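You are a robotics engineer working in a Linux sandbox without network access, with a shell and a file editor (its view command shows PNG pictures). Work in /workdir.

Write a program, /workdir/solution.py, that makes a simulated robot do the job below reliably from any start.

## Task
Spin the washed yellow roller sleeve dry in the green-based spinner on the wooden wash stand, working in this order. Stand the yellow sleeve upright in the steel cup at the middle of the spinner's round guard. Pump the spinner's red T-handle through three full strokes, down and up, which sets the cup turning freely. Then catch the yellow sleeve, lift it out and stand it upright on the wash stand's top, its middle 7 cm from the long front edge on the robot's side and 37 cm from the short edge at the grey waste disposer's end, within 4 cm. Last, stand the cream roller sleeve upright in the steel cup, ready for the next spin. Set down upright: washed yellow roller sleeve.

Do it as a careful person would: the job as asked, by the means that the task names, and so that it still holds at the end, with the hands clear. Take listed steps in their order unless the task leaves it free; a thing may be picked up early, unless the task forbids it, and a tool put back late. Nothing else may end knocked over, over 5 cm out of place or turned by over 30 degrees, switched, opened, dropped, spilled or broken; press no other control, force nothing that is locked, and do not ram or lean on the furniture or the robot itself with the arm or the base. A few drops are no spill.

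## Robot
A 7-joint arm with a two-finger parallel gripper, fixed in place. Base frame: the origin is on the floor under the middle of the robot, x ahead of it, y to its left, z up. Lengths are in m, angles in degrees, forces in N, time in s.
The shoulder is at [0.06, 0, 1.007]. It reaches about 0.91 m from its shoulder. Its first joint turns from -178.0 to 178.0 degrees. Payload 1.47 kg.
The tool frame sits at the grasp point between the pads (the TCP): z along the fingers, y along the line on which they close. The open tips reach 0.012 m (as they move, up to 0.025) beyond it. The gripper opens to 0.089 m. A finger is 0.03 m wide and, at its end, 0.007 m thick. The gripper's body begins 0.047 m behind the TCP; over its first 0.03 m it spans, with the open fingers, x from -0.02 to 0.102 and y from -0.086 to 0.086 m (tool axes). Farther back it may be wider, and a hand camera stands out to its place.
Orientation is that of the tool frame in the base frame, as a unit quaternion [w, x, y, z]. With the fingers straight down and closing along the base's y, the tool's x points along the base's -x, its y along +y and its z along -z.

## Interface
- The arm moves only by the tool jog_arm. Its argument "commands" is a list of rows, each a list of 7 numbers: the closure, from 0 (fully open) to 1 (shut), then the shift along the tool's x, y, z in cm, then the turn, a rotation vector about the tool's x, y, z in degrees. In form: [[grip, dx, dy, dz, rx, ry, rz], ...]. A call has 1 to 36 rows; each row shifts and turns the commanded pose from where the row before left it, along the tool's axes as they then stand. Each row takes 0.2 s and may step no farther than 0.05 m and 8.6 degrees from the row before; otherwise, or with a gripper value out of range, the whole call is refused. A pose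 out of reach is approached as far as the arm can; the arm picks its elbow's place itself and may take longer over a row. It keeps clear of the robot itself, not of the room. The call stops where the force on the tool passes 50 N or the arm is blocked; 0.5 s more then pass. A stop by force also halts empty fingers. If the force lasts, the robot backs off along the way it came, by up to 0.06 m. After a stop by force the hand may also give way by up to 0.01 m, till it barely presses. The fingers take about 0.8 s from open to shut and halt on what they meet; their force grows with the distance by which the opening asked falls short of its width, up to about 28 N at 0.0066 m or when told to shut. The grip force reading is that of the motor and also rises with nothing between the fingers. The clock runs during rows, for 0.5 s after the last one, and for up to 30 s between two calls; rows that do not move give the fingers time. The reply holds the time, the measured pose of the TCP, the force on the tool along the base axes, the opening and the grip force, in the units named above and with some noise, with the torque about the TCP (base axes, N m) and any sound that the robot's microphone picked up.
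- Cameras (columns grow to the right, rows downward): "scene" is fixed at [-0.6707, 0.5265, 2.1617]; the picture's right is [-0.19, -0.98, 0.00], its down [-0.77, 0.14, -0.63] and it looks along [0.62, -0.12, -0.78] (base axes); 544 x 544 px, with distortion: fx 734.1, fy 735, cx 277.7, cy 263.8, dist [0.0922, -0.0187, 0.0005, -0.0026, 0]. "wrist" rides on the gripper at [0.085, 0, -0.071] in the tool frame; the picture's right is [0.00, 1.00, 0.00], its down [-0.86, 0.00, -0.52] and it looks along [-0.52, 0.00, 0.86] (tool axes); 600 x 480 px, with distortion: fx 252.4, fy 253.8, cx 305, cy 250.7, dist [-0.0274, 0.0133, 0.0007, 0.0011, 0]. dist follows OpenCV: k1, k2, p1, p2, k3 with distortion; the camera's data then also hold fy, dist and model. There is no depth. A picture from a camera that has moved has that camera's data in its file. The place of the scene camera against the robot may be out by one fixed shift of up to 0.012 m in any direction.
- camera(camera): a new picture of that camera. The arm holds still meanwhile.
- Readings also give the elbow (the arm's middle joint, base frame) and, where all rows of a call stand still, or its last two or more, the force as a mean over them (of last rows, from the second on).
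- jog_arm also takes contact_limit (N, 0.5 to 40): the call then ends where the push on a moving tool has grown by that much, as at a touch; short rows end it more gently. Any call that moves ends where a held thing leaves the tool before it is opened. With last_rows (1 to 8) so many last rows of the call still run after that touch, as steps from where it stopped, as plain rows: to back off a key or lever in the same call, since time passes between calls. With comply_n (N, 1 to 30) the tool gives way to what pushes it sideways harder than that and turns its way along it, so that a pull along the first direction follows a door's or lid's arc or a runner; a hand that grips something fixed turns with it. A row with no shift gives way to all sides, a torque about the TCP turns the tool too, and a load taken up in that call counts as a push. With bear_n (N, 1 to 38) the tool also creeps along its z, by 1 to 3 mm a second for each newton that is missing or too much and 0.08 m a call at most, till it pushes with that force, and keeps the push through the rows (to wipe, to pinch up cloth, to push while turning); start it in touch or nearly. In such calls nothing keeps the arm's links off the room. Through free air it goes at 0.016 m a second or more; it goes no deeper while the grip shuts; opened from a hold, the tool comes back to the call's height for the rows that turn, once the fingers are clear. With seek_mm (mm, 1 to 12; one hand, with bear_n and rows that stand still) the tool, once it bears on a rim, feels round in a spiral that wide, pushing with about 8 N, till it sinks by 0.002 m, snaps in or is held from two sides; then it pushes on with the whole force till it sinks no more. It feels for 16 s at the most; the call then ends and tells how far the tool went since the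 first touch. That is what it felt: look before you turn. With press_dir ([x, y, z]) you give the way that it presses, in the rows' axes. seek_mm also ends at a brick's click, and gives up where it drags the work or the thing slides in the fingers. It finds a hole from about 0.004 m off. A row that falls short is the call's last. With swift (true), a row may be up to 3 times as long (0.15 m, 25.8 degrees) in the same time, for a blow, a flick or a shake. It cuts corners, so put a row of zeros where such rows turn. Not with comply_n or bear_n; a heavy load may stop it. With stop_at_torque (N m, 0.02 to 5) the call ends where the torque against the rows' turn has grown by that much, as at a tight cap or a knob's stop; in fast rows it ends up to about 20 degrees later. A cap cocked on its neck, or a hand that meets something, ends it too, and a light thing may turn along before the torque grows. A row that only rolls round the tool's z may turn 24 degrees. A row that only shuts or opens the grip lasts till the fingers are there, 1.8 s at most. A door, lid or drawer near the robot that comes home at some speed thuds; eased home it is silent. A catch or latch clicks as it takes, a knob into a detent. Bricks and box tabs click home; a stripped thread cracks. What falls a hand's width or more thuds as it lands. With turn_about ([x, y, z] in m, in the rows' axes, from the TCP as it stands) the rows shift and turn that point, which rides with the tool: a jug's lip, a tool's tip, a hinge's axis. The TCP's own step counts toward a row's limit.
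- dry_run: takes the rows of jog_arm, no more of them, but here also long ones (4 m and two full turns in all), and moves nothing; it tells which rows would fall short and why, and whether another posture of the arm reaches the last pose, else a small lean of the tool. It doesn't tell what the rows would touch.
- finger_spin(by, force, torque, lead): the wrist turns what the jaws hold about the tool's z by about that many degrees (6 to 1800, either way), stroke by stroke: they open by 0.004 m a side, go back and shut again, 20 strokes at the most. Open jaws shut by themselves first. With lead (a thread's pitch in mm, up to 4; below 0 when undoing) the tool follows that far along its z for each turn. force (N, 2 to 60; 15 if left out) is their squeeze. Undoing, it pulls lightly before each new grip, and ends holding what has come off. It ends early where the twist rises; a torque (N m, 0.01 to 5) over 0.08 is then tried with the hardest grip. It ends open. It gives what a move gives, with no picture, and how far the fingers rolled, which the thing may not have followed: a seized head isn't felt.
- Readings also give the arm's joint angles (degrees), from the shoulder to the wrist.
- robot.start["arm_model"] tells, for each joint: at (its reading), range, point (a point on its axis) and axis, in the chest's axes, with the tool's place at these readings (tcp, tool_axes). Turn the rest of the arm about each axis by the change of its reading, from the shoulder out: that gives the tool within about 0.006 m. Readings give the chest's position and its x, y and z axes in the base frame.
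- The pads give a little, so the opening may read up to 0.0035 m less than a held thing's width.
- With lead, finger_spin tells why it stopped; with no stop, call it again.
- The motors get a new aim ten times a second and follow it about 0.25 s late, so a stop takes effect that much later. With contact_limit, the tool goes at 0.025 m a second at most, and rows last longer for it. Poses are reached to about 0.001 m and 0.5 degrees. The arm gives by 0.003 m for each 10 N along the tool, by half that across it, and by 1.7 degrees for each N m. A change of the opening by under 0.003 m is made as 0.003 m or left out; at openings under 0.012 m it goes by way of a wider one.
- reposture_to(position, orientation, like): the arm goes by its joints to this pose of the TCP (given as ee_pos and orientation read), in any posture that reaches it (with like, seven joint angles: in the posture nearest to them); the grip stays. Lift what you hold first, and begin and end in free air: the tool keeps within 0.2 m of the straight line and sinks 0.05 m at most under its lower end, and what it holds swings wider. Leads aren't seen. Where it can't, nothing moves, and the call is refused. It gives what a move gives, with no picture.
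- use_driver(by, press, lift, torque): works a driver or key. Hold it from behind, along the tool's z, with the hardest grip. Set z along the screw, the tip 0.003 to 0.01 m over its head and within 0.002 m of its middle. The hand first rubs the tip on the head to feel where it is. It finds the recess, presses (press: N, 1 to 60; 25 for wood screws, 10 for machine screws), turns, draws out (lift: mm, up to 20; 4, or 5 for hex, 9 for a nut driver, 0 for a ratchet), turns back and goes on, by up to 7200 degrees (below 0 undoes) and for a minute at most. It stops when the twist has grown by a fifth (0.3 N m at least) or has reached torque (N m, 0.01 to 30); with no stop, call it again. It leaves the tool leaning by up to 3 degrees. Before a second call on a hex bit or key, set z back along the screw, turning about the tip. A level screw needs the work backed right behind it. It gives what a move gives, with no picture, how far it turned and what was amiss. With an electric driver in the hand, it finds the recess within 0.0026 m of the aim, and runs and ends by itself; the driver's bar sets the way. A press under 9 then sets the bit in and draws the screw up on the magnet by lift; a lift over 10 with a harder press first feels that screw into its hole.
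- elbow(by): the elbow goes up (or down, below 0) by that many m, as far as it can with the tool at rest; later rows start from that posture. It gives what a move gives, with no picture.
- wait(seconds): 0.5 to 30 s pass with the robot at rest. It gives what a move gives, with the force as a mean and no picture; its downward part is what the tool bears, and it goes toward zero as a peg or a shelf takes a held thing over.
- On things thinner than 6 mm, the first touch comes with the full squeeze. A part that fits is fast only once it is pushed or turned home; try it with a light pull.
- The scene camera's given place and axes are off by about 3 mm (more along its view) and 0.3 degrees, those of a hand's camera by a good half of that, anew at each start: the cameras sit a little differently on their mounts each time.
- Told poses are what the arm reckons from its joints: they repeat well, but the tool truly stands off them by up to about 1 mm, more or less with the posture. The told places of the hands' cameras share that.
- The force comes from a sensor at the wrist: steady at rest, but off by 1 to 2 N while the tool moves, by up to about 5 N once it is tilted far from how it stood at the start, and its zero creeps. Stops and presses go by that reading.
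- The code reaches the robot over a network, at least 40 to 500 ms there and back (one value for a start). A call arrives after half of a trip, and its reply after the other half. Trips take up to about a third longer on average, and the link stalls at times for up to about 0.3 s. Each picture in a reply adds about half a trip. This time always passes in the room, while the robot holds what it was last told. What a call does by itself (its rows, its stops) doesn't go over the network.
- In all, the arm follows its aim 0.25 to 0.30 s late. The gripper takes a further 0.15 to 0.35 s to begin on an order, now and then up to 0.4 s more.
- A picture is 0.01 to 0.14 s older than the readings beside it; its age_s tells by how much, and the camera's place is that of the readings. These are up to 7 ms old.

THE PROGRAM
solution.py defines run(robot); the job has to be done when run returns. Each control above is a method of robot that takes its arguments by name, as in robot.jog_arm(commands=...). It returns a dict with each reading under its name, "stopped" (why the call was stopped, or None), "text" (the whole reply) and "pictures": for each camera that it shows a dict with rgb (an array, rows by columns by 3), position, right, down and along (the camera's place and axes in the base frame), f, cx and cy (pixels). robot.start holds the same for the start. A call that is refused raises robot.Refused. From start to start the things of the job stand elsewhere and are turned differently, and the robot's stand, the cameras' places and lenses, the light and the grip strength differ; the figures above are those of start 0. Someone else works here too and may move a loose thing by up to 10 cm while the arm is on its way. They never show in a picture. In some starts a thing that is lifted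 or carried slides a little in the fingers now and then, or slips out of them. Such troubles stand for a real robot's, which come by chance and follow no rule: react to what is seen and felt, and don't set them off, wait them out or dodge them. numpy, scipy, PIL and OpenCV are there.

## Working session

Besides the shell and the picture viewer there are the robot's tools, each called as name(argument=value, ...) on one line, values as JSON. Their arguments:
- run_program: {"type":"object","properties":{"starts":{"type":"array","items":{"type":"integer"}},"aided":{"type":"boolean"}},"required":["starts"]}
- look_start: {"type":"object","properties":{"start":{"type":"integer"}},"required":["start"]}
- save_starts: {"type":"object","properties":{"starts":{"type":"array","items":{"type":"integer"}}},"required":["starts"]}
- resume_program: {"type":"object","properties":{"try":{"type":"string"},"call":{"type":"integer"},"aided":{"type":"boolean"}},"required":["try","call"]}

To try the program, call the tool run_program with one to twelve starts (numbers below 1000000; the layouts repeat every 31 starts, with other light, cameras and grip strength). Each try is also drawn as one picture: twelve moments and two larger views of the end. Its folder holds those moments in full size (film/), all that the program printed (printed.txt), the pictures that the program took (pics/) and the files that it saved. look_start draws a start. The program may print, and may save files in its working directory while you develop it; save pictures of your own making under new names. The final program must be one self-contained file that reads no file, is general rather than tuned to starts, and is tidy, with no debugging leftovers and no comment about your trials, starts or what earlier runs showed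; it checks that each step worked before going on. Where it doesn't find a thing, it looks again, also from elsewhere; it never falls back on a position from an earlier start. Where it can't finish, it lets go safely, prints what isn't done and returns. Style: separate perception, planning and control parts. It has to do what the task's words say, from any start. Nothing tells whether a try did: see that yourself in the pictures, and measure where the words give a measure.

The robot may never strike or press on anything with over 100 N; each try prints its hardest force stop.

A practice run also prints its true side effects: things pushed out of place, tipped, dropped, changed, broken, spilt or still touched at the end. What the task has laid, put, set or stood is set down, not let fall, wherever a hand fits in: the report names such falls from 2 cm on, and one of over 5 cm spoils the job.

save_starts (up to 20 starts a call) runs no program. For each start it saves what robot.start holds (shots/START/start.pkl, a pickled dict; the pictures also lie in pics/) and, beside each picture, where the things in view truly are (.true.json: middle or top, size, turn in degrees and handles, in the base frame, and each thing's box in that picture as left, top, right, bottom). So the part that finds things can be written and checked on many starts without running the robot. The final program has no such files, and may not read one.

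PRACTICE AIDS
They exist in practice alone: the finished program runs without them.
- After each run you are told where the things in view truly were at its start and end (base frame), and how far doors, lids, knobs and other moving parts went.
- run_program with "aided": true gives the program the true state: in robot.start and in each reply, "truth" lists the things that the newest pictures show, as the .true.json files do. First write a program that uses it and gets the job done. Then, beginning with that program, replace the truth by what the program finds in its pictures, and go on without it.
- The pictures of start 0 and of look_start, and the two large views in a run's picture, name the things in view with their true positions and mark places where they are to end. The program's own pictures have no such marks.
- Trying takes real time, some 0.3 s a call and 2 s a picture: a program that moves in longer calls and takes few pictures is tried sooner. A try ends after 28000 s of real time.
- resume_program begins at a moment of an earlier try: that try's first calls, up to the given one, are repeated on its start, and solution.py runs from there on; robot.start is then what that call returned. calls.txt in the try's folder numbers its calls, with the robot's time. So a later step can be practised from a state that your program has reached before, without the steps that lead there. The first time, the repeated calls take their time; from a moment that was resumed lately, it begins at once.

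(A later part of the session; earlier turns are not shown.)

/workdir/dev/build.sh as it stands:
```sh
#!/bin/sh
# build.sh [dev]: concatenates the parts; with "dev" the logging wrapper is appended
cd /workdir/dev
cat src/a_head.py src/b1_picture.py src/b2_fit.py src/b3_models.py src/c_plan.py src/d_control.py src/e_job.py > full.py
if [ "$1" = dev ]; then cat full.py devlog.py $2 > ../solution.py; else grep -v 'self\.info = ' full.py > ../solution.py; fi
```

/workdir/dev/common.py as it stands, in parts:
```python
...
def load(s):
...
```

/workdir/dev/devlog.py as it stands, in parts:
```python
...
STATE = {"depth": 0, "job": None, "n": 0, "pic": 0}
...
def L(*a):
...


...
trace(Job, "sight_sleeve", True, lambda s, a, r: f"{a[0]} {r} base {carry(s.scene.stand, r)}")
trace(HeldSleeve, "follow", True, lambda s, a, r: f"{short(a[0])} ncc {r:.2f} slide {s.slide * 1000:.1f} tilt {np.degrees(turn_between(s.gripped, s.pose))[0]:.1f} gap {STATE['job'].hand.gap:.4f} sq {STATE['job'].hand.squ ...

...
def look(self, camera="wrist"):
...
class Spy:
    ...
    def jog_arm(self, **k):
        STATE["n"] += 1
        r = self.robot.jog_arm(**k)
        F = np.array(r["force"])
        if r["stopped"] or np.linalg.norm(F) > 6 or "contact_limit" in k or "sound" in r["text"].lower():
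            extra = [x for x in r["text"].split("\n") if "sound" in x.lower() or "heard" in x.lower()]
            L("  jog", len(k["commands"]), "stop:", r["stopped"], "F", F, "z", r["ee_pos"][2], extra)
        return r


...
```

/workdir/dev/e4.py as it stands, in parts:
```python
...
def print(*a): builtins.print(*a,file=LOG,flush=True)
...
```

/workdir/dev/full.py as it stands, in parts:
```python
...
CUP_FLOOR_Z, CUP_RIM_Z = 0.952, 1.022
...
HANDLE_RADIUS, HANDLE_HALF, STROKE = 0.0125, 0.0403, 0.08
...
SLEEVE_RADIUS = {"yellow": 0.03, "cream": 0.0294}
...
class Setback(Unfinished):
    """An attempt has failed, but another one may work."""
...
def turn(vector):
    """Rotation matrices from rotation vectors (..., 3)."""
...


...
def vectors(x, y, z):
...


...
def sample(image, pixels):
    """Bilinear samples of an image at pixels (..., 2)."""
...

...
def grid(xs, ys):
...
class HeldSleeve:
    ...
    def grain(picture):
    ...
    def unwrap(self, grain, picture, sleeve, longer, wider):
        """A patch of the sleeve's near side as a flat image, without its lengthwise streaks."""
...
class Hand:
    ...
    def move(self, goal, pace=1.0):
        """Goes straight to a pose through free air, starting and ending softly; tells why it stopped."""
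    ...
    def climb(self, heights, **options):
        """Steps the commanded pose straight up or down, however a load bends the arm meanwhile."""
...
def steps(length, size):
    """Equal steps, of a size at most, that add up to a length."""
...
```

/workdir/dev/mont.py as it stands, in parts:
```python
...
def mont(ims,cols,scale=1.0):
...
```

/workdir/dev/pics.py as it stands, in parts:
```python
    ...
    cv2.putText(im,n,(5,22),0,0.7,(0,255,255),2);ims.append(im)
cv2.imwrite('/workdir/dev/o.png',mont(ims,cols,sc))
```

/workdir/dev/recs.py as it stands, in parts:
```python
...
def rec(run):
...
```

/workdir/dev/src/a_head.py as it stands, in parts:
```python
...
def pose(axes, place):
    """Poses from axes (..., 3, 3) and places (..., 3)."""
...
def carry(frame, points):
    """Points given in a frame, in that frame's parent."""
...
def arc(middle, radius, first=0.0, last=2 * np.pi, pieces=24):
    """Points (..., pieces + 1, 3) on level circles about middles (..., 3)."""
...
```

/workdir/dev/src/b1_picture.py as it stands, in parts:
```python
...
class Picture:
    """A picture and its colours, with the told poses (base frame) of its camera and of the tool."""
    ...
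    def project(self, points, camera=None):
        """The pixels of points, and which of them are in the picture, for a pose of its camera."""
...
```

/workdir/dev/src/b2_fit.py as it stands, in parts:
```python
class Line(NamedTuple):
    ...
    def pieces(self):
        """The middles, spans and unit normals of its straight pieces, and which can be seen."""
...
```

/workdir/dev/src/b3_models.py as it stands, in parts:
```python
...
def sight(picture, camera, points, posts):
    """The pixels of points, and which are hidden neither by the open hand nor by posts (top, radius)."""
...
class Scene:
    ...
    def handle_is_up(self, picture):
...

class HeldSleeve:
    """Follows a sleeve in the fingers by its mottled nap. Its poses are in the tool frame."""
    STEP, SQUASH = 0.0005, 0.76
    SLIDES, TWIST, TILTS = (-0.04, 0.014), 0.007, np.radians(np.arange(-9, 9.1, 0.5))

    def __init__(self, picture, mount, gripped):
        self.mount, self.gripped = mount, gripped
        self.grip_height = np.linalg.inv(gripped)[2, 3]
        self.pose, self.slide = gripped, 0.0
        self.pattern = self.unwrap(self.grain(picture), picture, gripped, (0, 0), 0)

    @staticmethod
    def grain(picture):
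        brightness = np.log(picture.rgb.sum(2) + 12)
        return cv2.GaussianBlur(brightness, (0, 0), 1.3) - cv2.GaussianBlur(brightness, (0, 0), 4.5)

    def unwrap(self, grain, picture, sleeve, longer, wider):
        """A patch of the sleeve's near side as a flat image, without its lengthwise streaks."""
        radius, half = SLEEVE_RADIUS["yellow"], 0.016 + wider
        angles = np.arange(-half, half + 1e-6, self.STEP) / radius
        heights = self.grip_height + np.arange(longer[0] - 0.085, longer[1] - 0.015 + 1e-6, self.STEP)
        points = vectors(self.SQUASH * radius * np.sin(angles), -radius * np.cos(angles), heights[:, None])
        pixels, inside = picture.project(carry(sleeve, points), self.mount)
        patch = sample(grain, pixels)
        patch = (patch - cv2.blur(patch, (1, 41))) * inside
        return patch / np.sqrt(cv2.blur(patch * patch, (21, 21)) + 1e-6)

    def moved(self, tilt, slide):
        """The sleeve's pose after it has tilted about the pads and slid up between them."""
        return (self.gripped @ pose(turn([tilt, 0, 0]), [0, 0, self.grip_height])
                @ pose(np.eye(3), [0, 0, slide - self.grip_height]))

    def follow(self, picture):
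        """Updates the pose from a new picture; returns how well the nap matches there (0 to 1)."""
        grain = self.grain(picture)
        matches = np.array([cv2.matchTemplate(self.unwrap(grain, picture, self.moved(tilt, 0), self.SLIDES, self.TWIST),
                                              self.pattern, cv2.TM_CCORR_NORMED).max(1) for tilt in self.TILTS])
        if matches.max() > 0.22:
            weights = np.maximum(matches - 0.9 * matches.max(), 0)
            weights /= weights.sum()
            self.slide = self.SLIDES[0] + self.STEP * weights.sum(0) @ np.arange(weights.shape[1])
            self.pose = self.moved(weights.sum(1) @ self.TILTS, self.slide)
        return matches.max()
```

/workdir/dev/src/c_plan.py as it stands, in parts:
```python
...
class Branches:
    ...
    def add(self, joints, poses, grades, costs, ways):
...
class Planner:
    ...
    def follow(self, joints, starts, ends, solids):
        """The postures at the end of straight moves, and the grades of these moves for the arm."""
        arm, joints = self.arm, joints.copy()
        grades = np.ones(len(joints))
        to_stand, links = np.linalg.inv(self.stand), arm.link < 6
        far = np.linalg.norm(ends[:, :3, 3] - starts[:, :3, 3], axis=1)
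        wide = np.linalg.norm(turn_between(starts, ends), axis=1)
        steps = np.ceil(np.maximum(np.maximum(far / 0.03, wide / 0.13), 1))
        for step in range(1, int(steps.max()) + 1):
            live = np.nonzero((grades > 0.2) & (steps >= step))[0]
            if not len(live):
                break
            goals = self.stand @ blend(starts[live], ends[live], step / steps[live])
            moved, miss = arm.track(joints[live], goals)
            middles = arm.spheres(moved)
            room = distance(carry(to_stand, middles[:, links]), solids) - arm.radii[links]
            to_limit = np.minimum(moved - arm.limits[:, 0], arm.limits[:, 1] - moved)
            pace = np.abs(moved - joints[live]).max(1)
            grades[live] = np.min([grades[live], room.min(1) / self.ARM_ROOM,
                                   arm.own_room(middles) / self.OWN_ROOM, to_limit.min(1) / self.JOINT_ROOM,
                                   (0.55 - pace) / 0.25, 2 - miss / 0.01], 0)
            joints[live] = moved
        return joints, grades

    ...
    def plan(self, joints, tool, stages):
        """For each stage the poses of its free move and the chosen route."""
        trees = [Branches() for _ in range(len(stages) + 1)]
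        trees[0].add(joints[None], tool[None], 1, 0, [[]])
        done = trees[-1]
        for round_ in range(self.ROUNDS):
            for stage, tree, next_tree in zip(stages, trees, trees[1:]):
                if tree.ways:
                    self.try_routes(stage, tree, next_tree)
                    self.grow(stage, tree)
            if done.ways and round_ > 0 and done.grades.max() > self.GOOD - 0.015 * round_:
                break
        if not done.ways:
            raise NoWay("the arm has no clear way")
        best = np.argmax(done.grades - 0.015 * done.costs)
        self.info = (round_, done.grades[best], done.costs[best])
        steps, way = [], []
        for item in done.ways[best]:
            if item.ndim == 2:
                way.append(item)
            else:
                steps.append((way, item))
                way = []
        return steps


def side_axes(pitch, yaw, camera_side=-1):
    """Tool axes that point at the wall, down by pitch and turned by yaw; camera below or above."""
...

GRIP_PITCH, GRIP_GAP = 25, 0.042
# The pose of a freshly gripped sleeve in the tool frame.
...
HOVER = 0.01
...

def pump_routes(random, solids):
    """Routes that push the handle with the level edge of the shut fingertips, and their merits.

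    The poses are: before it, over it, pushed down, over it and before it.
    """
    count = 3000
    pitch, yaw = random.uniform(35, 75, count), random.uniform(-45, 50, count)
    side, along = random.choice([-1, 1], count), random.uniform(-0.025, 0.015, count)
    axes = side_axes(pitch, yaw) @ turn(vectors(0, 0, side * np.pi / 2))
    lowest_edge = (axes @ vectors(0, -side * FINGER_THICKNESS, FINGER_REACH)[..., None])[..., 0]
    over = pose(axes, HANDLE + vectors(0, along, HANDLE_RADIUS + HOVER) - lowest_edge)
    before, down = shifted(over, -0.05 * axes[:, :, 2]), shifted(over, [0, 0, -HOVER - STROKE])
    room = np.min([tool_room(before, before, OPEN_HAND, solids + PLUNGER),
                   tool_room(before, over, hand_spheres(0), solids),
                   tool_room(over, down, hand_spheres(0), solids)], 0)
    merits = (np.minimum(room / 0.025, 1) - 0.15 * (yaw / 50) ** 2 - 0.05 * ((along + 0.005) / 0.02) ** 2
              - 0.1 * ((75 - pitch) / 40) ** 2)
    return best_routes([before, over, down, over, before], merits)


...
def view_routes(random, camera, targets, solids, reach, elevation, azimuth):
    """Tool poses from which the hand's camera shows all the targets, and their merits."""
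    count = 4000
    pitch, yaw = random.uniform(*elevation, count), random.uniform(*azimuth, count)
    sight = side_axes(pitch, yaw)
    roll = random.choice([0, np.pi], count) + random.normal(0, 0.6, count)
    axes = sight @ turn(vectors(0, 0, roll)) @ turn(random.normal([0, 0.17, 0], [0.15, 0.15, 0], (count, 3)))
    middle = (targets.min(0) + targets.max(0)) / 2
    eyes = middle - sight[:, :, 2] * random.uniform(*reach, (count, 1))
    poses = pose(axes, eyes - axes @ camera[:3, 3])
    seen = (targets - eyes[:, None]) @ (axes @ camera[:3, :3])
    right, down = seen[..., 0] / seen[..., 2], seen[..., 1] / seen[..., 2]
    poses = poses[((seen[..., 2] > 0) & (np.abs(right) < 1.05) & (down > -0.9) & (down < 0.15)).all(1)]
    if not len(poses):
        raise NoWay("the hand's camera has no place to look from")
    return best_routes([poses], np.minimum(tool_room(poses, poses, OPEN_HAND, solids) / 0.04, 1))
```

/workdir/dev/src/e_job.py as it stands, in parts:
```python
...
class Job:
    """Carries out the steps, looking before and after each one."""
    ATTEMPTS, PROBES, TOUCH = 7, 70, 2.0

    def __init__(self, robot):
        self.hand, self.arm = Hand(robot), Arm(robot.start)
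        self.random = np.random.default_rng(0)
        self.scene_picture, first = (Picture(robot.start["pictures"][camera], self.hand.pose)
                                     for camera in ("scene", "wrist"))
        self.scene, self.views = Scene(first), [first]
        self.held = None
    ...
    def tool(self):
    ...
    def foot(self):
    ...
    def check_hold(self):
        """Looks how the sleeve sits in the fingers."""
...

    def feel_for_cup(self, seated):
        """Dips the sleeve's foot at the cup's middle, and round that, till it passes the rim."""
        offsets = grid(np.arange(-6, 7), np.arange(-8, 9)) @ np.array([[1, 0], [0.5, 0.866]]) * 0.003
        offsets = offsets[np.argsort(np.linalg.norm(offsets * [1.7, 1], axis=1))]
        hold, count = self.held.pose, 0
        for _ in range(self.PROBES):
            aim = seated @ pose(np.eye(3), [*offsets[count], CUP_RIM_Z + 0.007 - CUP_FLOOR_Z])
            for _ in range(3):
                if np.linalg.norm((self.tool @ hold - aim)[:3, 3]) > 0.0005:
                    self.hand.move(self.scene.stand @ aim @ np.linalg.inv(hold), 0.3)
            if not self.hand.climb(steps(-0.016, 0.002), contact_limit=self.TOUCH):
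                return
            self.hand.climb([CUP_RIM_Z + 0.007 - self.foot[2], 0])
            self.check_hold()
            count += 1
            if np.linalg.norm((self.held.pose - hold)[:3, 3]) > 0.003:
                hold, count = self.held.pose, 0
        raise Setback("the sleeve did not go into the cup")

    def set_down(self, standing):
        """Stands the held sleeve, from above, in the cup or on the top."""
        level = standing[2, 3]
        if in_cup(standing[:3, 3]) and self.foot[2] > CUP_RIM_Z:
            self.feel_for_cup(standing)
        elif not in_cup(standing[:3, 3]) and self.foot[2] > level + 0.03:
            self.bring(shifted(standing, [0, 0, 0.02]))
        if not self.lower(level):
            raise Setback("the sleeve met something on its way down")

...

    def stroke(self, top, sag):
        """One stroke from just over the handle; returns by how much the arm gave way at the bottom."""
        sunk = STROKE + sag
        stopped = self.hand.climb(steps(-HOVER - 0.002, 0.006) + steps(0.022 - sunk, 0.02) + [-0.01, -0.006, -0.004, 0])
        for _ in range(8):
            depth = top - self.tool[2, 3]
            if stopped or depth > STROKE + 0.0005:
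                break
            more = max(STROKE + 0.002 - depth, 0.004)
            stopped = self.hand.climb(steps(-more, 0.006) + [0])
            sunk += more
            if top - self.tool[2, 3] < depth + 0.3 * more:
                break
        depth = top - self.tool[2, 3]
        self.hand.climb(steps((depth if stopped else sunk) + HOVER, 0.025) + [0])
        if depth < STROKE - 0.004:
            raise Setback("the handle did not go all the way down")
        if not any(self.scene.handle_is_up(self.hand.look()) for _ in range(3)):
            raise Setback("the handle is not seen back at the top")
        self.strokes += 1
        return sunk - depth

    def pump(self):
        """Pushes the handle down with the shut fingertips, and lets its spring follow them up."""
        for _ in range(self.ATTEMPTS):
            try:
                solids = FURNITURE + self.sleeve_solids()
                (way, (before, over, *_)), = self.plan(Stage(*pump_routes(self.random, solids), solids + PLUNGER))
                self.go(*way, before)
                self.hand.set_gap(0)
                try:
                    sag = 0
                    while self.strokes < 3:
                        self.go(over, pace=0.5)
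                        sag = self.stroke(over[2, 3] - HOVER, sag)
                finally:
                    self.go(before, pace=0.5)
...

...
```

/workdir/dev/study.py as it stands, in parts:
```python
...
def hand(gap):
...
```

```bash
cd /workdir; cat runs/020_start8/log.txt | sed 's/: the force on the tool changed.*got F/ F/' | cut -c1-170 | awk 'NR>=112 && NR<175' | grep -v "plan \[" | grep -v "> view" | head -80; ls -l --time-style=full-iso runs/020_start1/pics | head -12; nproc; uptime
```

```text
 161.9 c90            fit_sleeve cream pic31 shift [-0.0014 -0.0012] share 0.89
 161.9 c90        = sight_sleeve cream [-0.2338 -0.1652  0.9   ] base [ 0.5006 -0.085   0.9   ] (0.0s)
 164.7 c92            fit_sleeve cream pic32 shift [0.0014 0.0014] share 1.00
 164.7 c92        = sight_sleeve cream [-0.2324 -0.1638  0.9   ] base [ 0.5006 -0.087   0.9   ] (0.0s)
 170.1 c97        = follow pic34 ncc 0.87 slide 0.0 tilt 0.1 gap 0.0437 sq 2.8 (0.1s)
 170.1 c97      = bring aim [-0.2324 -0.1638  0.93  ] foot [-0.2316 -0.1627  0.9291] (0.2s)
 172.9 c99        = follow pic35 ncc 0.88 slide 0.0 tilt 0.1 gap 0.0437 sq 3.7 (0.1s)
 172.9 c99      = bring aim [-0.2324 -0.1638  1.0625] foot [-0.2334 -0.1643  1.0619] (0.2s)
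 176.2 c101       = follow pic36 ncc 0.82 slide 0.0 tilt 0.1 gap 0.0437 sq 3.5 (0.1s)
 176.2 c101     = bring aim [-0.3884 -0.0871  1.0625] foot [-0.3882 -0.0879  1.0617] (0.2s)
 179.7 c103       = follow pic37 ncc 0.58 slide -37.0 tilt 2.4 gap 0.0466 sq 3.4 (0.1s)
 181.8 c105       = follow pic38 ncc 0.68 slide -37.3 tilt 2.8 gap 0.0429 sq 2.2 (0.1s)
 181.8 c105     = bring aim [-0.2544 -0.0401  1.0625] foot [-0.254  -0.0375  1.0621] (0.3s)
 183.9 c107       = follow pic39 ncc 0.68 slide -37.2 tilt 2.8 gap 0.0429 sq 2.6 (0.1s)
 183.9 c107     = bring aim [-0.25  -0.02   1.038] foot [-0.2498 -0.0213  1.0381] (0.1s)
 183.9 c107     > set_down P[-0.25  -0.02   0.952]
 183.9 c107       > feel_for_cup P[-0.25  -0.02   0.952]
 185.7 c109           jog 8 stop: stopped in row 5 F [0.4 0.  0.1] z 1.259 []
 188.4 c111         = follow pic40 ncc 0.69 slide -37.1 tilt 2.9 gap 0.0429 sq 2.6 (0.1s)
 192.1 c115           jog 8 stop: stopped in row 5 F [ 0.7  0.4 -0.1] z 1.2579 []
 194.8 c117         = follow pic41 ncc 0.68 slide -36.2 tilt 2.7 gap 0.0429 sq 2.5 (0.1s)
 198.9 c121           jog 8 stop: stopped in row 5 F [ 0.4 -0.1  0.6] z 1.2578 []
 201.8 c123         = follow pic42 ncc 0.68 slide -36.2 tilt 2.7 gap 0.0429 sq 1.7 (0.1s)
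 205.8 c127           jog 8 stop: stopped in row 5 F [ 0.5  0.4 -0.1] z 1.2578 []
 208.6 c129         = follow pic43 ncc 0.66 slide -35.7 tilt 2.6 gap 0.0429 sq 2.4 (0.1s)
 212.7 c133           jog 8 stop: stopped in row 6 F [ 0.5  0.3 -0.3] z 1.2565 []
 215.5 c135         = follow pic44 ncc 0.64 slide -39.0 tilt 2.8 gap 0.0429 sq 1.8 (0.1s)
 219.6 c139           jog 8 stop: stopped in row 3 F [ 0.3  0.2 -0.4] z 1.2605 []
 222.0 c141         = follow pic45 ncc 0.62 slide -38.8 tilt 2.7 gap 0.0429 sq 2.3 (0.1s)
 226.1 c145           jog 8 stop: stopped in row 4 F [0.8 0.2 0.1] z 1.2599 []
 228.8 c147         = follow pic46 ncc 0.65 slide -37.9 tilt 2.4 gap 0.0429 sq 1.9 (0.1s)
 232.8 c151           jog 8 stop: stopped in row 4 F [ 0.4  0.5 -0.2] z 1.2601 []
 235.4 c153         = follow pic47 ncc 0.65 slide -37.6 tilt 2.3 gap 0.0429 sq 2.2 (0.1s)
 239.4 c157           jog 8 stop: stopped in row 4 F [0.9 0.3 0.9] z 1.2585 []
 242.1 c159         = follow pic48 ncc 0.65 slide -37.6 tilt 2.3 gap 0.0429 sq 1.9 (0.1s)
 246.2 c163           jog 8 stop: stopped in row 5 F [ 0.7  0.4 -0.1] z 1.2595 []
 248.8 c165         = follow pic49 ncc 0.66 slide -37.1 tilt 2.3 gap 0.0429 sq 2.1 (0.1s)
 252.9 c169           jog 8 stop: stopped in row 5 F [0.6 0.1 0.8] z 1.2582 []
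 255.7 c171         = follow pic50 ncc 0.67 slide -37.0 tilt 2.4 gap 0.0429 sq 2.0 (0.1s)
 260.0 c175           jog 8 stop: stopped in row 5 F [0.9 0.3 0.2] z 1.2589 []
 262.7 c177         = follow pic51 ncc 0.66 slide -36.4 tilt 2.2 gap 0.0429 sq 2.2 (0.1s)
 266.9 c181           jog 8 stop: stopped in row 5 F [ 0.5  0.6 -0.2] z 1.2567 []
 269.6 c183         = follow pic52 ncc 0.68 slide -36.1 tilt 2.1 gap 0.0429 sq 1.9 (0.1s)
 273.7 c187           jog 8 stop: stopped in row 5 F [ 0.9  0.3 -0.3] z 1.2571 []
 276.4 c189         = follow pic53 ncc 0.66 slide -35.7 tilt 1.9 gap 0.0429 sq 1.9 (0.1s)
 280.2 c193           jog 8 stop: stopped in row 5 F [0.5 0.3 0. ] z 1.2572 []
 282.9 c195         = follow pic54 ncc 0.67 slide -35.3 tilt 1.8 gap 0.0429 sq 1.6 (0.1s)
 286.9 c199           jog 8 stop: stopped in row 5 F [0.6 0.1 0.3] z 1.2566 []
 289.7 c201         = follow pic55 ncc 0.66 slide -35.2 tilt 1.7 gap 0.0429 sq 1.7 (0.1s)
 293.8 c205           jog 8 stop: stopped in row 5 F [ 0.7  0.7 -0.2] z 1.2569 []
 296.5 c207         = follow pic56 ncc 0.66 slide -35.0 tilt 1.6 gap 0.0429 sq 1.9 (0.1s)
 298.4 c209           jog 8 stop: stopped in row 5 F [ 0.6  0.4 -0.6] z 1.2556 []
 301.1 c211         = follow pic57 ncc 0.66 slide -34.7 tilt 1.5 gap 0.0429 sq 2.0 (0.1s)
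 305.2 c215           jog 8 stop: stopped in row 5 F [ 0.7  0.6 -0.4] z 1.256 []
 307.9 c217         = follow pic58 ncc 0.65 slide -34.3 tilt 1.2 gap 0.0429 sq 2.1 (0.1s)
 312.0 c221           jog 8 stop: stopped in row 5 F [ 0.5  0.5 -0.1] z 1.2551 []
 314.8 c223         = follow pic59 ncc 0.66 slide -34.0 tilt 1.2 gap 0.0429 sq 2.2 (0.1s)
 318.4 c227           jog 8 stop: stopped in row 5 F [ 0.8  0.3 -0.2] z 1.2551 []
 321.2 c229         = follow pic60 ncc 0.66 slide -33.6 tilt 1.2 gap 0.0429 sq 2.5 (0.1s)
 325.2 c233           jog 8 stop: stopped in row 5 F [ 0.6  0.4 -0.1] z 1.2541 []
 328.1 c235         = follow pic61 ncc 0.67 slide -33.0 tilt 1.1 gap 0.0429 sq 2.0 (0.1s)
 332.1 c239           jog 8 stop: stopped in row 5 F [0.8 0.2 0. ] z 1.254 []
 334.9 c241         = follow pic62 ncc 0.65 slide -32.5 tilt 1.0 gap 0.0429 sq 1.7 (0.1s)
total 16136
-rw-r--r-- 1 agent agent    274 1970-01-01 00:00:00.000000000 +0000 000_scene.json
-rw-r--r-- 1 agent agent 404690 1970-01-01 00:00:00.000000000 +0000 000_scene.png
-rw-r--r-- 1 agent agent    269 1970-01-01 00:00:00.000000000 +0000 000_wrist.json
-rw-r--r-- 1 agent agent 419028 1970-01-01 00:00:00.000000000 +0000 000_wrist.png
-rw-r--r-- 1 agent agent    273 1970-01-01 00:00:00.000000000 +0000 003_wrist.json
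-rw-r--r-- 1 agent agent 396753 1970-01-01 00:00:00.000000000 +0000 003_wrist.png
-rw-r--r-- 1 agent agent    272 1970-01-01 00:00:00.000000000 +0000 006_wrist.json
-rw-r--r-- 1 agent agent 406945 1970-01-01 00:00:00.000000000 +0000 006_wrist.png
-rw-r--r-- 1 agent agent    275 1970-01-01 00:00:00.000000000 +0000 008_wrist.json
-rw-r--r-- 1 agent agent 385748 1970-01-01 00:00:00.000000000 +0000 008_wrist.png
-rw-r--r-- 1 agent agent    275 1970-01-01 00:00:00.000000000 +0000 011_wrist.json
2
 02:07:25 up  3:12,  0 users,  load average: 0.05, 0.04, 0.03
```

```bash
cd /workdir; ls -l --time-style=full-iso runs/015_start*/{solution.py,log.txt} | awk '{print $7,$9}'; ls runs/020_start8/pics | grep png | sed -n 33,45p; cd dev; python pics.py ../runs/020_start8 95,101,103,105,111,503,515,521,525 0.7 3
```

```text
00:17:11.842967529 runs/015_start10/solution.py
00:17:24.904843443 runs/015_start11/solution.py
00:17:25.049746909 runs/015_start12/solution.py
00:19:09.813697809 runs/015_start13/solution.py
00:18:07.631896901 runs/015_start14/solution.py
00:19:02.632848589 runs/015_start15/solution.py
00:17:21.008522747 runs/015_start16/solution.py
00:18:25.088427724 runs/015_start28/solution.py
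00:18:25.503067771 runs/015_start8/solution.py
00:18:17.925735770 runs/015_start9/solution.py
112_wrist.png
115_wrist.png
118_wrist.png
120_wrist.png
122_wrist.png
125_wrist.png
127_wrist.png
129_wrist.png
131_wrist.png
136_wrist.png
142_wrist.png
149_wrist.png
156_wrist.pngls: cannot access 'runs/015_start*/log.txt': No such file or directory
```

```bash
cd /workdir/dev; cat > pbase.py <<'EOF'
import sys,time,pickle,glob,os,json
exec(open('/workdir/dev/src/a_head.py').read()+open('/workdir/dev/src/b1_picture.py').read()+open('/workdir/dev/src/b2_fit.py').read()+open('/workdir/dev/src/b3_models.py').read()+open('/workdir/dev/src/c_plan.py').read())
from recs import rec
from mont import mont
np.set_printoptions(precision=3,suppress=True,linewidth=190)
RUNS=sorted(os.path.basename(os.path.dirname(p)) for p in glob.glob('/workdir/runs/01[345]_*/rec.pkl'))
def toolof(d): w,x,y,z=d['orientation'];return pose(Rotation.from_quat([x,y,z,w]).as_matrix(),d['ee_pos'])
def draw(pic,lines,zoom=2,box=None):
    im=cv2.resize(pic.rgb[:,:,::-1].astype(np.uint8),None,fx=zoom,fy=zoom,interpolation=cv2.INTER_CUBIC)
    for l in lines:
        if l.picture is not pic: continue
        m,_,n,v=l.pieces()
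        for p,q in zip(m[v],n[v]): cv2.circle(im,tuple(np.round(((p+.5)*zoom-.5)*16).astype(int)),20,{'edge':(255,0,255),'ridge':(255,0,0)}.get(l.look,(0,255,255)),-1,cv2.LINE_AA,4)
    return im
def crop(pic,cam,P,half,zoom,curves=()):
    c,_=pic.project(np.array(P,float),cam);x0,y0=np.round(c-half).astype(int)
    M=np.array([[zoom,0,-x0*zoom+(zoom-1)/2],[0,zoom,-y0*zoom+(zoom-1)/2]],float)
    im=cv2.warpAffine(pic.rgb[:,:,::-1].astype(np.uint8),M,(int(2*half*zoom),)*2,flags=cv2.INTER_CUBIC)
    for cu in curves:
        px,ins=pic.project(cu,cam)
        for p in px[ins]: cv2.circle(im,tuple(np.round((M@[*p,1])*16).astype(int)),16,(255,0,255),-1,cv2.LINE_AA,4)
    return im
class Run:
    """a run of the real program: R=Run('020_start8'); R.pic(n) -> Picture with .rec"""
    def __init__(s,name):
        s.dir='/workdir/runs/'+name; s.rec=pickle.load(open(s.dir+'/rec.pkl','rb'))
        s.files=sorted(glob.glob(s.dir+'/pics/*_wrist.png'),key=lambda f:int(os.path.basename(f).split('_')[0]))
    def pic(s,n):
        f=s.files[n]; d=json.load(open(f[:-3]+'json')); d['rgb']=cv2.imread(f)[:,:,::-1]
        r=s.rec[n-1]; p=Picture(d,r['tool']); p.rec=r; p.num=n; return p
EOF
cat > pp.py <<'EOF'
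from pbase import *
R=Run(sys.argv[1]);ims=[]
for n in map(int,sys.argv[2].split(',')):
    p=R.pic(n);im=p.rgb[:,:,::-1].astype(np.uint8).copy();r=p.rec
    if r['held'] is not None and n<len(R.rec) and R.rec[n]['held'] is not None and len(sys.argv)>5:
        S=R.rec[n]['held'][1]
        for z in (0,.05,.1,.15):
            px,v=p.project(carry(S,arc([0,0,z],.03,np.pi,2*np.pi,12)),r['mount'])
            for q in px[v]: cv2.circle(im,tuple(np.round(q*16).astype(int)),16,(255,0,255),-1,cv2.LINE_AA,4)
    im=im[::-1,::-1].copy();cv2.putText(im,str(n),(5,22),0,0.7,(0,255,255),2);ims.append(im)
cv2.imwrite('/workdir/dev/o.png',mont(ims,int(sys.argv[4]),float(sys.argv[3])))
EOF
cat ../runs/020_start8/pics/112_wrist.json; python pp.py 020_start8 34,36,37,39,60,109,115,118,119 0.75 3 d
```

```text
{"position": [0.4686, 0.1118, 1.1152], "right": [0.9871, 0.1605, 0.0048], "down": [-0.0215, 0.103, 0.9944], "along": [0.1591, -0.9816, 0.1051], "f": 252.4, "cx": 305.0, "cy": 250.7, "fy": 253.8, "dist": [-0.0274, 0.0133, 0.0007, 0.0011, 0], "model": "radial", "age_s": 0.029}
```

View /workdir/dev/o.png

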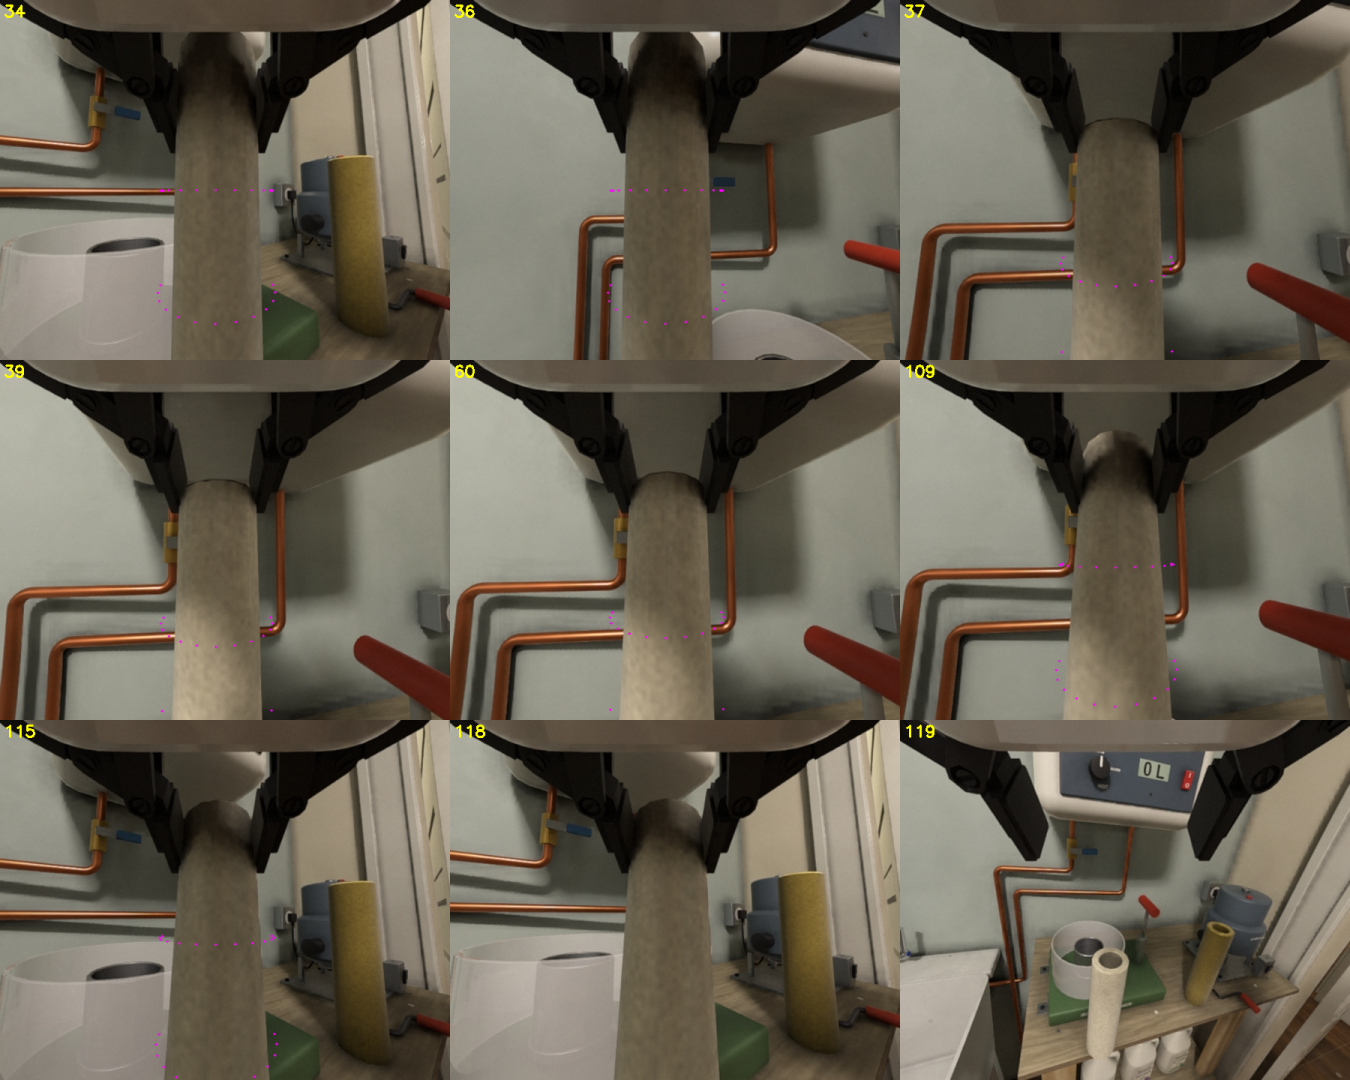

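```bash
cd /workdir/dev; export OMP_NUM_THREADS=1 OPENBLAS_NUM_THREADS=1; cat > ttrack.py <<'EOF'
from pbase import *
from scipy.optimize import minimize
class H2(HeldSleeve):
    def moved(self, tilt, shift, slide):
        h=self.grip_height-0.05
        return (self.gripped @ pose(np.eye(3), [0, shift, slide+h]) @ pose(turn([tilt, 0, 0]), [0, 0, 0]) @ pose(np.eye(3), [0, 0, -h]))
    def scores(self,grain,picture,tilts,shifts,slide,slides,tw):
        return np.array([[cv2.matchTemplate(self.unwrap(grain, picture, self.moved(t, s, slide), slides, tw),self.pattern, cv2.TM_CCORR_NORMED).max(1) for s in shifts] for t in tilts])
    def follow(self,picture):
        g=self.grain(picture)
        tilts,shifts=np.radians([-8,0,8]),np.arange(-.009,.0091,.00075);slide=0;sl=self.SLIDES
        out=[]
        for k in range(3):
            m=self.scores(g,picture,tilts,shifts,slide,sl,.007)
            w=np.maximum(m-[.9,.95,.95][k]*m.max(),0);w/=w.sum()
            ds=sl[0]+self.STEP*w.sum((0,1))@np.arange(w.shape[2]);t=w.sum((1,2))@tilts;s=w.sum((0,2))@shifts
            s-=np.sin(t)*ds;slide+=ds*np.cos(t)
            out.append((np.degrees(t),s*1e3,slide*1e3,m.max()))
            tilts=t+np.radians(np.linspace(-6,6,9)/[1,2,2][k]);shifts=s+np.linspace(-.0015,.0015,7)/[1,2,2][k];sl=(-.002,.002)
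        self.pose=self.moved(t,s,slide)
        return out
if __name__=='__main__':
    R=Run(sys.argv[1]);ref=int(sys.argv[2]);r=R.rec[ref]
    h=H2(R.pic(ref),r['mount'],r['held'][0])
    for n in map(int,sys.argv[3].split(',')):
        t=time.time();o=h.follow(R.pic(n));t=time.time()-t
        print(n,np.array(o).round(2).ravel(),'foot',(np.linalg.inv(h.gripped)@h.pose)[:3,3]*1e3,'%.2f'%t)
EOF
python ttrack.py 020_start8 33 34,35,36,37,38,39,40,45,50,60,70,80,90,100,109,113,115,118;python ttrack.py 020_start8 8 9,10,11,12,13,14;  python ttrack.py 020_start1 8 9,10,11,12,13,14,15; python ttrack.py 020_start1 23 24,25,26,27,28,29,30
```

```text
34 [0.   0.12 0.   0.87 0.03 0.06 0.01 0.87 0.03 0.06 0.01 0.87] foot [0.    0.126 0.008] 0.45
35 [ 0.    0.13  0.    0.88 -0.02  0.05 -0.01  0.88  0.06  0.05  0.04  0.88] foot [0.    0.198 0.037] 0.43
36 [ 0.    0.15 -0.01  0.82  0.09  0.09  0.02  0.82  0.13  0.09  0.04  0.82] foot [0.    0.424 0.041] 0.43
37 [  0.12   4.94 -38.56   0.57   1.32   4.49 -37.82   0.57   1.56   4.37 -37.64   0.58] foot [  0.      8.353 -37.583] 0.42
38 [  0.     5.96 -39.22   0.7   -0.01   5.95 -39.2    0.72   0.01   5.94 -39.19   0.72] foot [  0.      5.967 -39.193] 0.42
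39 [  0.     5.98 -39.23   0.7   -0.24   6.1  -39.39   0.72  -0.25   6.11 -39.41   0.72] foot [  0.      5.46  -39.404] 0.42
40 [  0.     6.13 -39.17   0.72  -0.09   6.18 -39.21   0.73  -0.08   6.18 -39.2    0.73] foot [  0.      5.991 -39.203] 0.45
45 [  0.     4.4  -39.9    0.63   0.27   5.37 -40.41   0.66   0.14   5.53 -40.57   0.66] foot [  0.      5.896 -40.574] 0.47
50 [  0.     5.08 -38.69   0.69  -0.8    5.28 -39.16   0.7   -0.84   5.3  -39.2    0.7 ] foot [  0.      3.156 -39.182] 0.47
60 [ -0.09   2.49 -34.49   0.68  -1.89   3.07 -35.58   0.7   -2.4    3.17 -35.85   0.71] foot [  0.     -2.952 -35.721] 0.45
70 [ -6.42   2.47 -32.51   0.66  -5.59   2.26 -32.03   0.68  -5.42   2.22 -31.93   0.69] foot [  0.    -11.601 -31.28 ] 0.45
80 [ -8.     1.61 -28.58   0.7   -8.45   1.71 -28.79   0.71  -8.48   1.71 -28.8    0.71] foot [  0.    -19.871 -27.202] 0.43
90 [ -8.     0.72 -22.85   0.69 -10.2    0.92 -23.82   0.71 -10.48   0.95 -23.96   0.71] foot [ -0.    -25.66  -21.519] 0.43
100 [ -8.     1.01 -17.59   0.67 -10.91   1.04 -18.82   0.72 -11.52   1.03 -19.07   0.73] foot [ -0.    -28.199 -16.124] 0.42
109 [ -8.     1.56 -10.8    0.63 -12.1    1.52 -12.62   0.7  -13.     1.32 -12.89   0.72] foot [  0.    -31.597  -9.143] 0.43
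113 [ -8.     1.54 -10.8    0.64 -12.09   1.52 -12.62   0.72 -13.27   1.27 -13.01   0.73] foot [  0.    -32.308  -9.103] 0.42
115 [ -8.     1.81 -17.58   0.65 -10.68   1.92 -18.72   0.69 -11.23   1.89 -18.94   0.7 ] foot [  0.    -26.612 -16.136] 0.44
118 [ -8.     1.87 -16.74   0.68 -11.3    1.94 -18.18   0.73 -11.86   1.92 -18.4    0.73] foot [  0.    -28.144 -15.281] 0.44
9 [ 0.   -0.09  0.    0.67  0.36 -0.1   0.12  0.67  0.56 -0.1   0.23  0.67] foot [0.    1.319 0.234] 0.43
10 [ 0.    0.12 -0.01  0.69  0.02  0.09  0.    0.69 -0.01  0.09 -0.03  0.69] foot [ 0.     0.066 -0.029] 0.42
11 [ 0.   -0.15  0.06  0.66 -0.   -0.16  0.05  0.66  0.04 -0.17  0.08  0.66] foot [ 0.    -0.053  0.081] 0.43
12 [ 0.   -0.11  0.08  0.64 -0.38 -0.19 -0.05  0.64 -0.53 -0.16 -0.13  0.64] foot [ 0.    -1.513 -0.122] 0.43
13 [ 0.   -0.24  0.06  0.64  0.04 -0.24  0.08  0.64  0.06 -0.23  0.08  0.64] foot [ 0.    -0.081  0.079] 0.41
14 [ 0.   -0.16  0.03  0.64 -0.15 -0.15 -0.02  0.63 -0.27 -0.13 -0.09  0.63] foot [ 0.    -0.824 -0.091] 0.45
9 [ 0.    0.08  0.    0.76 -0.01  0.01 -0.    0.77  0.04 -0.    0.03  0.77] foot [0.    0.106 0.029] 0.41
10 [0.   0.09 0.   0.77 0.02 0.02 0.01 0.78 0.13 0.   0.07 0.78] foot [-0.     0.338  0.072] 0.41
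11 [ 0.    0.13 -0.01  0.75 -0.28  0.04 -0.1   0.76 -0.47  0.07 -0.21  0.76] foot [ 0.    -1.132 -0.205] 0.40
12 [ 0.   -0.02  0.01  0.74 -0.11 -0.07 -0.03  0.75 -0.02 -0.1   0.04  0.75] foot [ 0.    -0.16   0.035] 0.40
13 [ 0.    0.16 -0.03  0.72  0.    0.04 -0.03  0.72  0.04  0.04 -0.    0.72] foot [ 0.     0.137 -0.002] 0.41
14 [ 0.    0.02  0.    0.75 -0.09 -0.03 -0.03  0.75 -0.1  -0.04 -0.02  0.75] foot [ 0.    -0.31  -0.024] 0.41
15 [ 0.    0.1   0.01  0.76  0.02  0.    0.01  0.76  0.17 -0.01  0.1   0.76] foot [0.    0.421 0.102] 0.41
24 [ 0.   -0.21  0.49  0.75 -0.08 -0.17  0.46  0.75 -0.18 -0.17  0.4   0.75] foot [-0.    -0.639  0.403] 0.42
25 [ 0.   -0.01  0.47  0.76 -0.01 -0.04  0.47  0.76 -0.04 -0.04  0.45  0.76] foot [ 0.    -0.142  0.449] 0.42
26 [ 0.   -0.09  0.49  0.76  0.03 -0.07  0.5   0.76  0.02 -0.07  0.49  0.76] foot [-0.    -0.01   0.488] 0.41
27 [ 0.   -0.15  0.5   0.74 -0.11 -0.14  0.46  0.74 -0.19 -0.14  0.41  0.74] foot [ 0.    -0.633  0.414] 0.41
28 [ 0.   -0.26  0.5   0.73  0.33 -0.22  0.61  0.74  0.52 -0.24  0.71  0.74] foot [0.    1.084 0.711] 0.41
29 [ 0.   -0.08  0.49  0.73 -0.02 -0.08  0.49  0.73 -0.13 -0.07  0.42  0.73] foot [-0.    -0.398  0.421] 0.40
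30 [ 0.   -0.29  0.54  0.69 -0.03 -0.25  0.53  0.7  -0.07 -0.25  0.51  0.7 ] foot [ 0.    -0.44   0.508] 0.40
```

```bash
cd /workdir/dev; python - <<'EOF'
import re
p='src/b3_models.py';s=open(p).read()
i=s.index('class HeldSleeve:')
s=s[:i]+'''class HeldSleeve:
    """Follows a sleeve in the fingers by its mottled nap. Its poses are in the tool frame."""
    STEP, SQUASH, PATCH_HALF = 0.0005, 0.72, (0.016, 0.035)

    def __init__(self, picture, mount, gripped):
        self.mount, self.gripped = mount, gripped
        self.patch_height = np.linalg.inv(gripped)[2, 3] - 0.05
        self.pose, self.slide = gripped, 0.0
        self.pattern = self.unwrap(self.grain(picture), picture, gripped, (0, 0))

    @staticmethod
    def grain(picture):
        brightness = np.log(picture.rgb.sum(2) + 12)
        return cv2.GaussianBlur(brightness, (0, 0), 1.3) - cv2.GaussianBlur(brightness, (0, 0), 4.5)

    def unwrap(self, grain, picture, sleeve, margins):
        """A patch of the sleeve's near side as a flat image, without its lengthwise streaks."""
        radius = SLEEVE_RADIUS["yellow"]
        around, along = (np.arange(-half, half + 1e-6, self.STEP) for half in np.add(self.PATCH_HALF, margins))
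        points = vectors(self.SQUASH * radius * np.sin(around / radius), -radius * np.cos(around / radius),
                         self.patch_height + along[:, None])
        pixels, inside = picture.project(carry(sleeve, points), self.mount)
        patch = sample(grain, pixels)
        patch = (patch - cv2.blur(patch, (1, 41))) * inside
        return patch / np.sqrt(cv2.blur(patch * patch, (21, 21)) + 1e-6)

    def moved(self, tilt, shift, slide):
        """The sleeve's pose after its patch has tilted, shifted ahead and slid up between the pads."""
        return (self.gripped @ pose(turn([tilt, 0, 0]), [0, shift, self.patch_height + slide])
                @ pose(np.eye(3), [0, 0, -self.patch_height]))

    def follow(self, picture):
        """Updates the pose from a new picture; returns how well the nap matches there (0 to 1)."""
        grain = self.grain(picture)
        tilt, shift, slide = 0.0, 0.0, -0.016
        for wide, far, long, counts in ((0.14, 0.009, 0.03, (3, 25)), (0.1, 0.0015, 0.002, (9, 7)),
                                        (0.05, 0.0008, 0.002, (9, 7))):
            tilts, shifts = tilt + np.linspace(-wide, wide, counts[0]), shift + np.linspace(-far, far, counts[1])
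            matches = np.array([[cv2.matchTemplate(self.unwrap(grain, picture, self.moved(t, s, slide), (0.007, long)),
                                                   self.pattern, cv2.TM_CCORR_NORMED).max(1)
                                 for s in shifts] for t in tilts])
            weights = np.maximum(matches - 0.95 * matches.max(), 0) + 1e-12
            weights /= weights.sum()
            tilt = weights.sum((1, 2)) @ tilts
            along = weights.sum((0, 1)) @ np.arange(weights.shape[2]) * self.STEP - long
            shift, slide = weights.sum((0, 2)) @ shifts - np.sin(tilt) * along, slide + np.cos(tilt) * along
        if matches.max() > 0.25:
            self.pose, self.slide = self.moved(tilt, shift, slide), slide
        return matches.max()

'''
open(p,'w').write(s)

p='src/c_plan.py';s=open(p).read()
s=s.replace("GRIP_PITCH, GRIP_GAP = 25, 0.042","GRIP_PITCH, GRIP_GAP = 25, 0.039")
s=s.replace('''        steps = np.ceil(np.maximum(np.maximum(far / 0.03, wide / 0.13), 1))
        for step in range(1, int(steps.max()) + 1):
            live = np.nonzero((grades > 0.2) & (steps >= step))[0]''','''        counts = np.ceil(np.maximum(np.maximum(far / 0.03, wide / 0.13), 1))
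        for step in range(1, int(counts.max()) + 1):
            live = np.nonzero((grades > 0.2) & (counts >= step))[0]''').replace("step / steps[live]","step / counts[live]")
s=s.replace('''        steps, way = [], []''','''        chosen, way = [], []''').replace("steps.append((way, item))","chosen.append((way, item))").replace("        return steps\n","        return chosen\n")
s=s.replace("    sight = side_axes(pitch, yaw)\n","    gaze = side_axes(pitch, yaw)\n").replace("axes = sight @ turn","axes = gaze @ turn").replace("middle - sight[:, :, 2]","middle - gaze[:, :, 2]")
open(p,'w').write(s)

p='src/e_job.py';s=open(p).read()
i=s.index('    def feel_for_cup');j=s.index('    def set_down')
s=s[:i]+'''    def feel_for_cup(self, seated):
        """Dips the sleeve's foot at the cup's middle, and round that, till it passes the rim."""
        offsets = grid(np.arange(-4, 5), np.arange(-4, 5)) @ np.array([[0, 1], [0.866, 0.5]]) * 0.003
        offsets = offsets[np.argsort(np.linalg.norm(offsets * [1.3, 1], axis=1), kind="stable")]
        for offset in np.vstack([offsets[:7], offsets[:23]]):
            aim = seated @ pose(np.eye(3), [*offset, CUP_RIM_Z + 0.007 - CUP_FLOOR_Z])
            for _ in range(2):
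                if np.linalg.norm(self.foot - aim[:3, 3]) > 0.0006:
                    self.hand.move(self.scene.stand @ aim @ np.linalg.inv(self.held.pose), 0.3)
            if not self.hand.climb(steps(-0.016, 0.002), contact_limit=self.TOUCH):
                return
            self.hand.climb([CUP_RIM_Z + 0.007 - self.foot[2], 0])
            self.check_hold()
        raise Setback("the sleeve did not go into the cup")

'''+s[j:]
s=s.replace("ATTEMPTS, PROBES, TOUCH = 7, 70, 2.0","ATTEMPTS, TOUCH = 7, 2.0")
i=s.index('    def stroke');j=s.index('    def pump')
s=s[:i]+'''    def stroke(self, top, push, bottom):
        """One stroke from just over the handle: a push, and more till it is at the bottom or goes no farther.

        The arm gives way under the load, so a push is longer than the depth that it reaches.
        Returns the push and the depth that the next stroke can go by.
        """
        stopped = self.hand.climb(steps(-HOVER - 0.002, 0.006) + steps(0.022 - push, 0.02) + [-0.01, -0.006, -0.004, 0])
        asked, depth = push, top - self.tool[2, 3]
        while not stopped and depth < bottom - 0.0005 and asked < STROKE + 0.05:
            more, earlier = max(bottom + 0.001 - depth, 0.004), depth
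            stopped = self.hand.climb(steps(-more, 0.006) + [0])
            asked, depth = asked + more, top - self.tool[2, 3]
            if depth < earlier + 0.3 * more:
                break
            push = asked
        self.hand.climb(steps((depth if stopped else asked) + HOVER, 0.025) + [0])
        if depth < STROKE - 0.004:
            raise Setback("the handle did not go all the way down")
        if not any(self.scene.handle_is_up(self.hand.look()) for _ in range(3)):
            raise Setback("the handle is not seen back at the top")
        self.strokes += 1
        return push + 0.001, min(depth, bottom)

'''+s[j:]
s=s.replace('''                    sag = 0
''','''                    push, bottom = STROKE, STROKE + 0.001
''').replace("sag = self.stroke(over[2, 3] - HOVER, sag)","push, bottom = self.stroke(over[2, 3] - HOVER, push, bottom)")
open(p,'w').write(s)
p='devlog.py';s=open(p).read()
s=s.replace('''L("  jog", len(k["commands"]), "stop:", r["stopped"], "F"''','''L("  jog", len(k["commands"]), "stop:", (r["stopped"] or "").split(";")[0].replace("the force on the tool changed by as much as was asked", "touch").replace("stopped in ", ""), "F"''')
s=s.replace("gap {STATE['job'].hand.gap","dfoot {(np.linalg.inv(s.gripped) @ s.pose)[1, 3] * 1000:.1f} gap {STATE['job'].hand.gap")
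open(p,'w').write(s)
EOF
cat > ttrack.py <<'EOF'
from pbase import *
R=Run(sys.argv[1]);ref=int(sys.argv[2]);r=R.rec[ref]
h=HeldSleeve(R.pic(ref),r['mount'],r['held'][0])
for n in map(int,sys.argv[3].split(',')):
    t=time.time();o=h.follow(R.pic(n));t=time.time()-t
    print(n,round(o,2),'foot',(np.linalg.inv(h.gripped)@h.pose)[:3,3]*1e3,'%.2f'%t)
EOF
export OMP_NUM_THREADS=1 OPENBLAS_NUM_THREADS=1; python ttrack.py 020_start8 33 34,36,37,38,45,70,118,119,32;python ttrack.py 020_start8 8 9,10,11,12,13,14,15,16; ./build.sh dev; cd ..; python -c "import solution"; rm -f log.txt
```

```text
34 0.87 foot [ 0.    -0.057 -0.023] 0.43
36 0.82 foot [0.    0.551 0.07 ] 0.43
37 0.55 foot [  0.      5.113 -38.859] 0.43
38 0.69 foot [  0.      3.989 -39.86 ] 0.43
45 0.63 foot [  0.      3.502 -41.445] 0.44
70 0.67 foot [  0.    -15.132 -31.788] 0.44
118 0.73 foot [  0.    -28.464 -15.27 ] 0.43
119 0.16 foot [  0.    -28.464 -15.27 ] 0.43
32 0.28 foot [ 0.    -0.626 -0.214] 0.43
9 0.67 foot [0.    1.419 0.255] 0.42
10 0.69 foot [ 0.     0.059 -0.033] 0.42
11 0.65 foot [ 0.    -0.144  0.086] 0.42
12 0.64 foot [ 0.    -1.344 -0.086] 0.43
13 0.64 foot [ 0.    -0.246  0.039] 0.42
14 0.63 foot [ 0.    -0.886 -0.107] 0.42
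15 0.17 foot [ 0.    -0.886 -0.107] 0.43
16 0.14 foot [ 0.    -0.886 -0.107] 0.43
```

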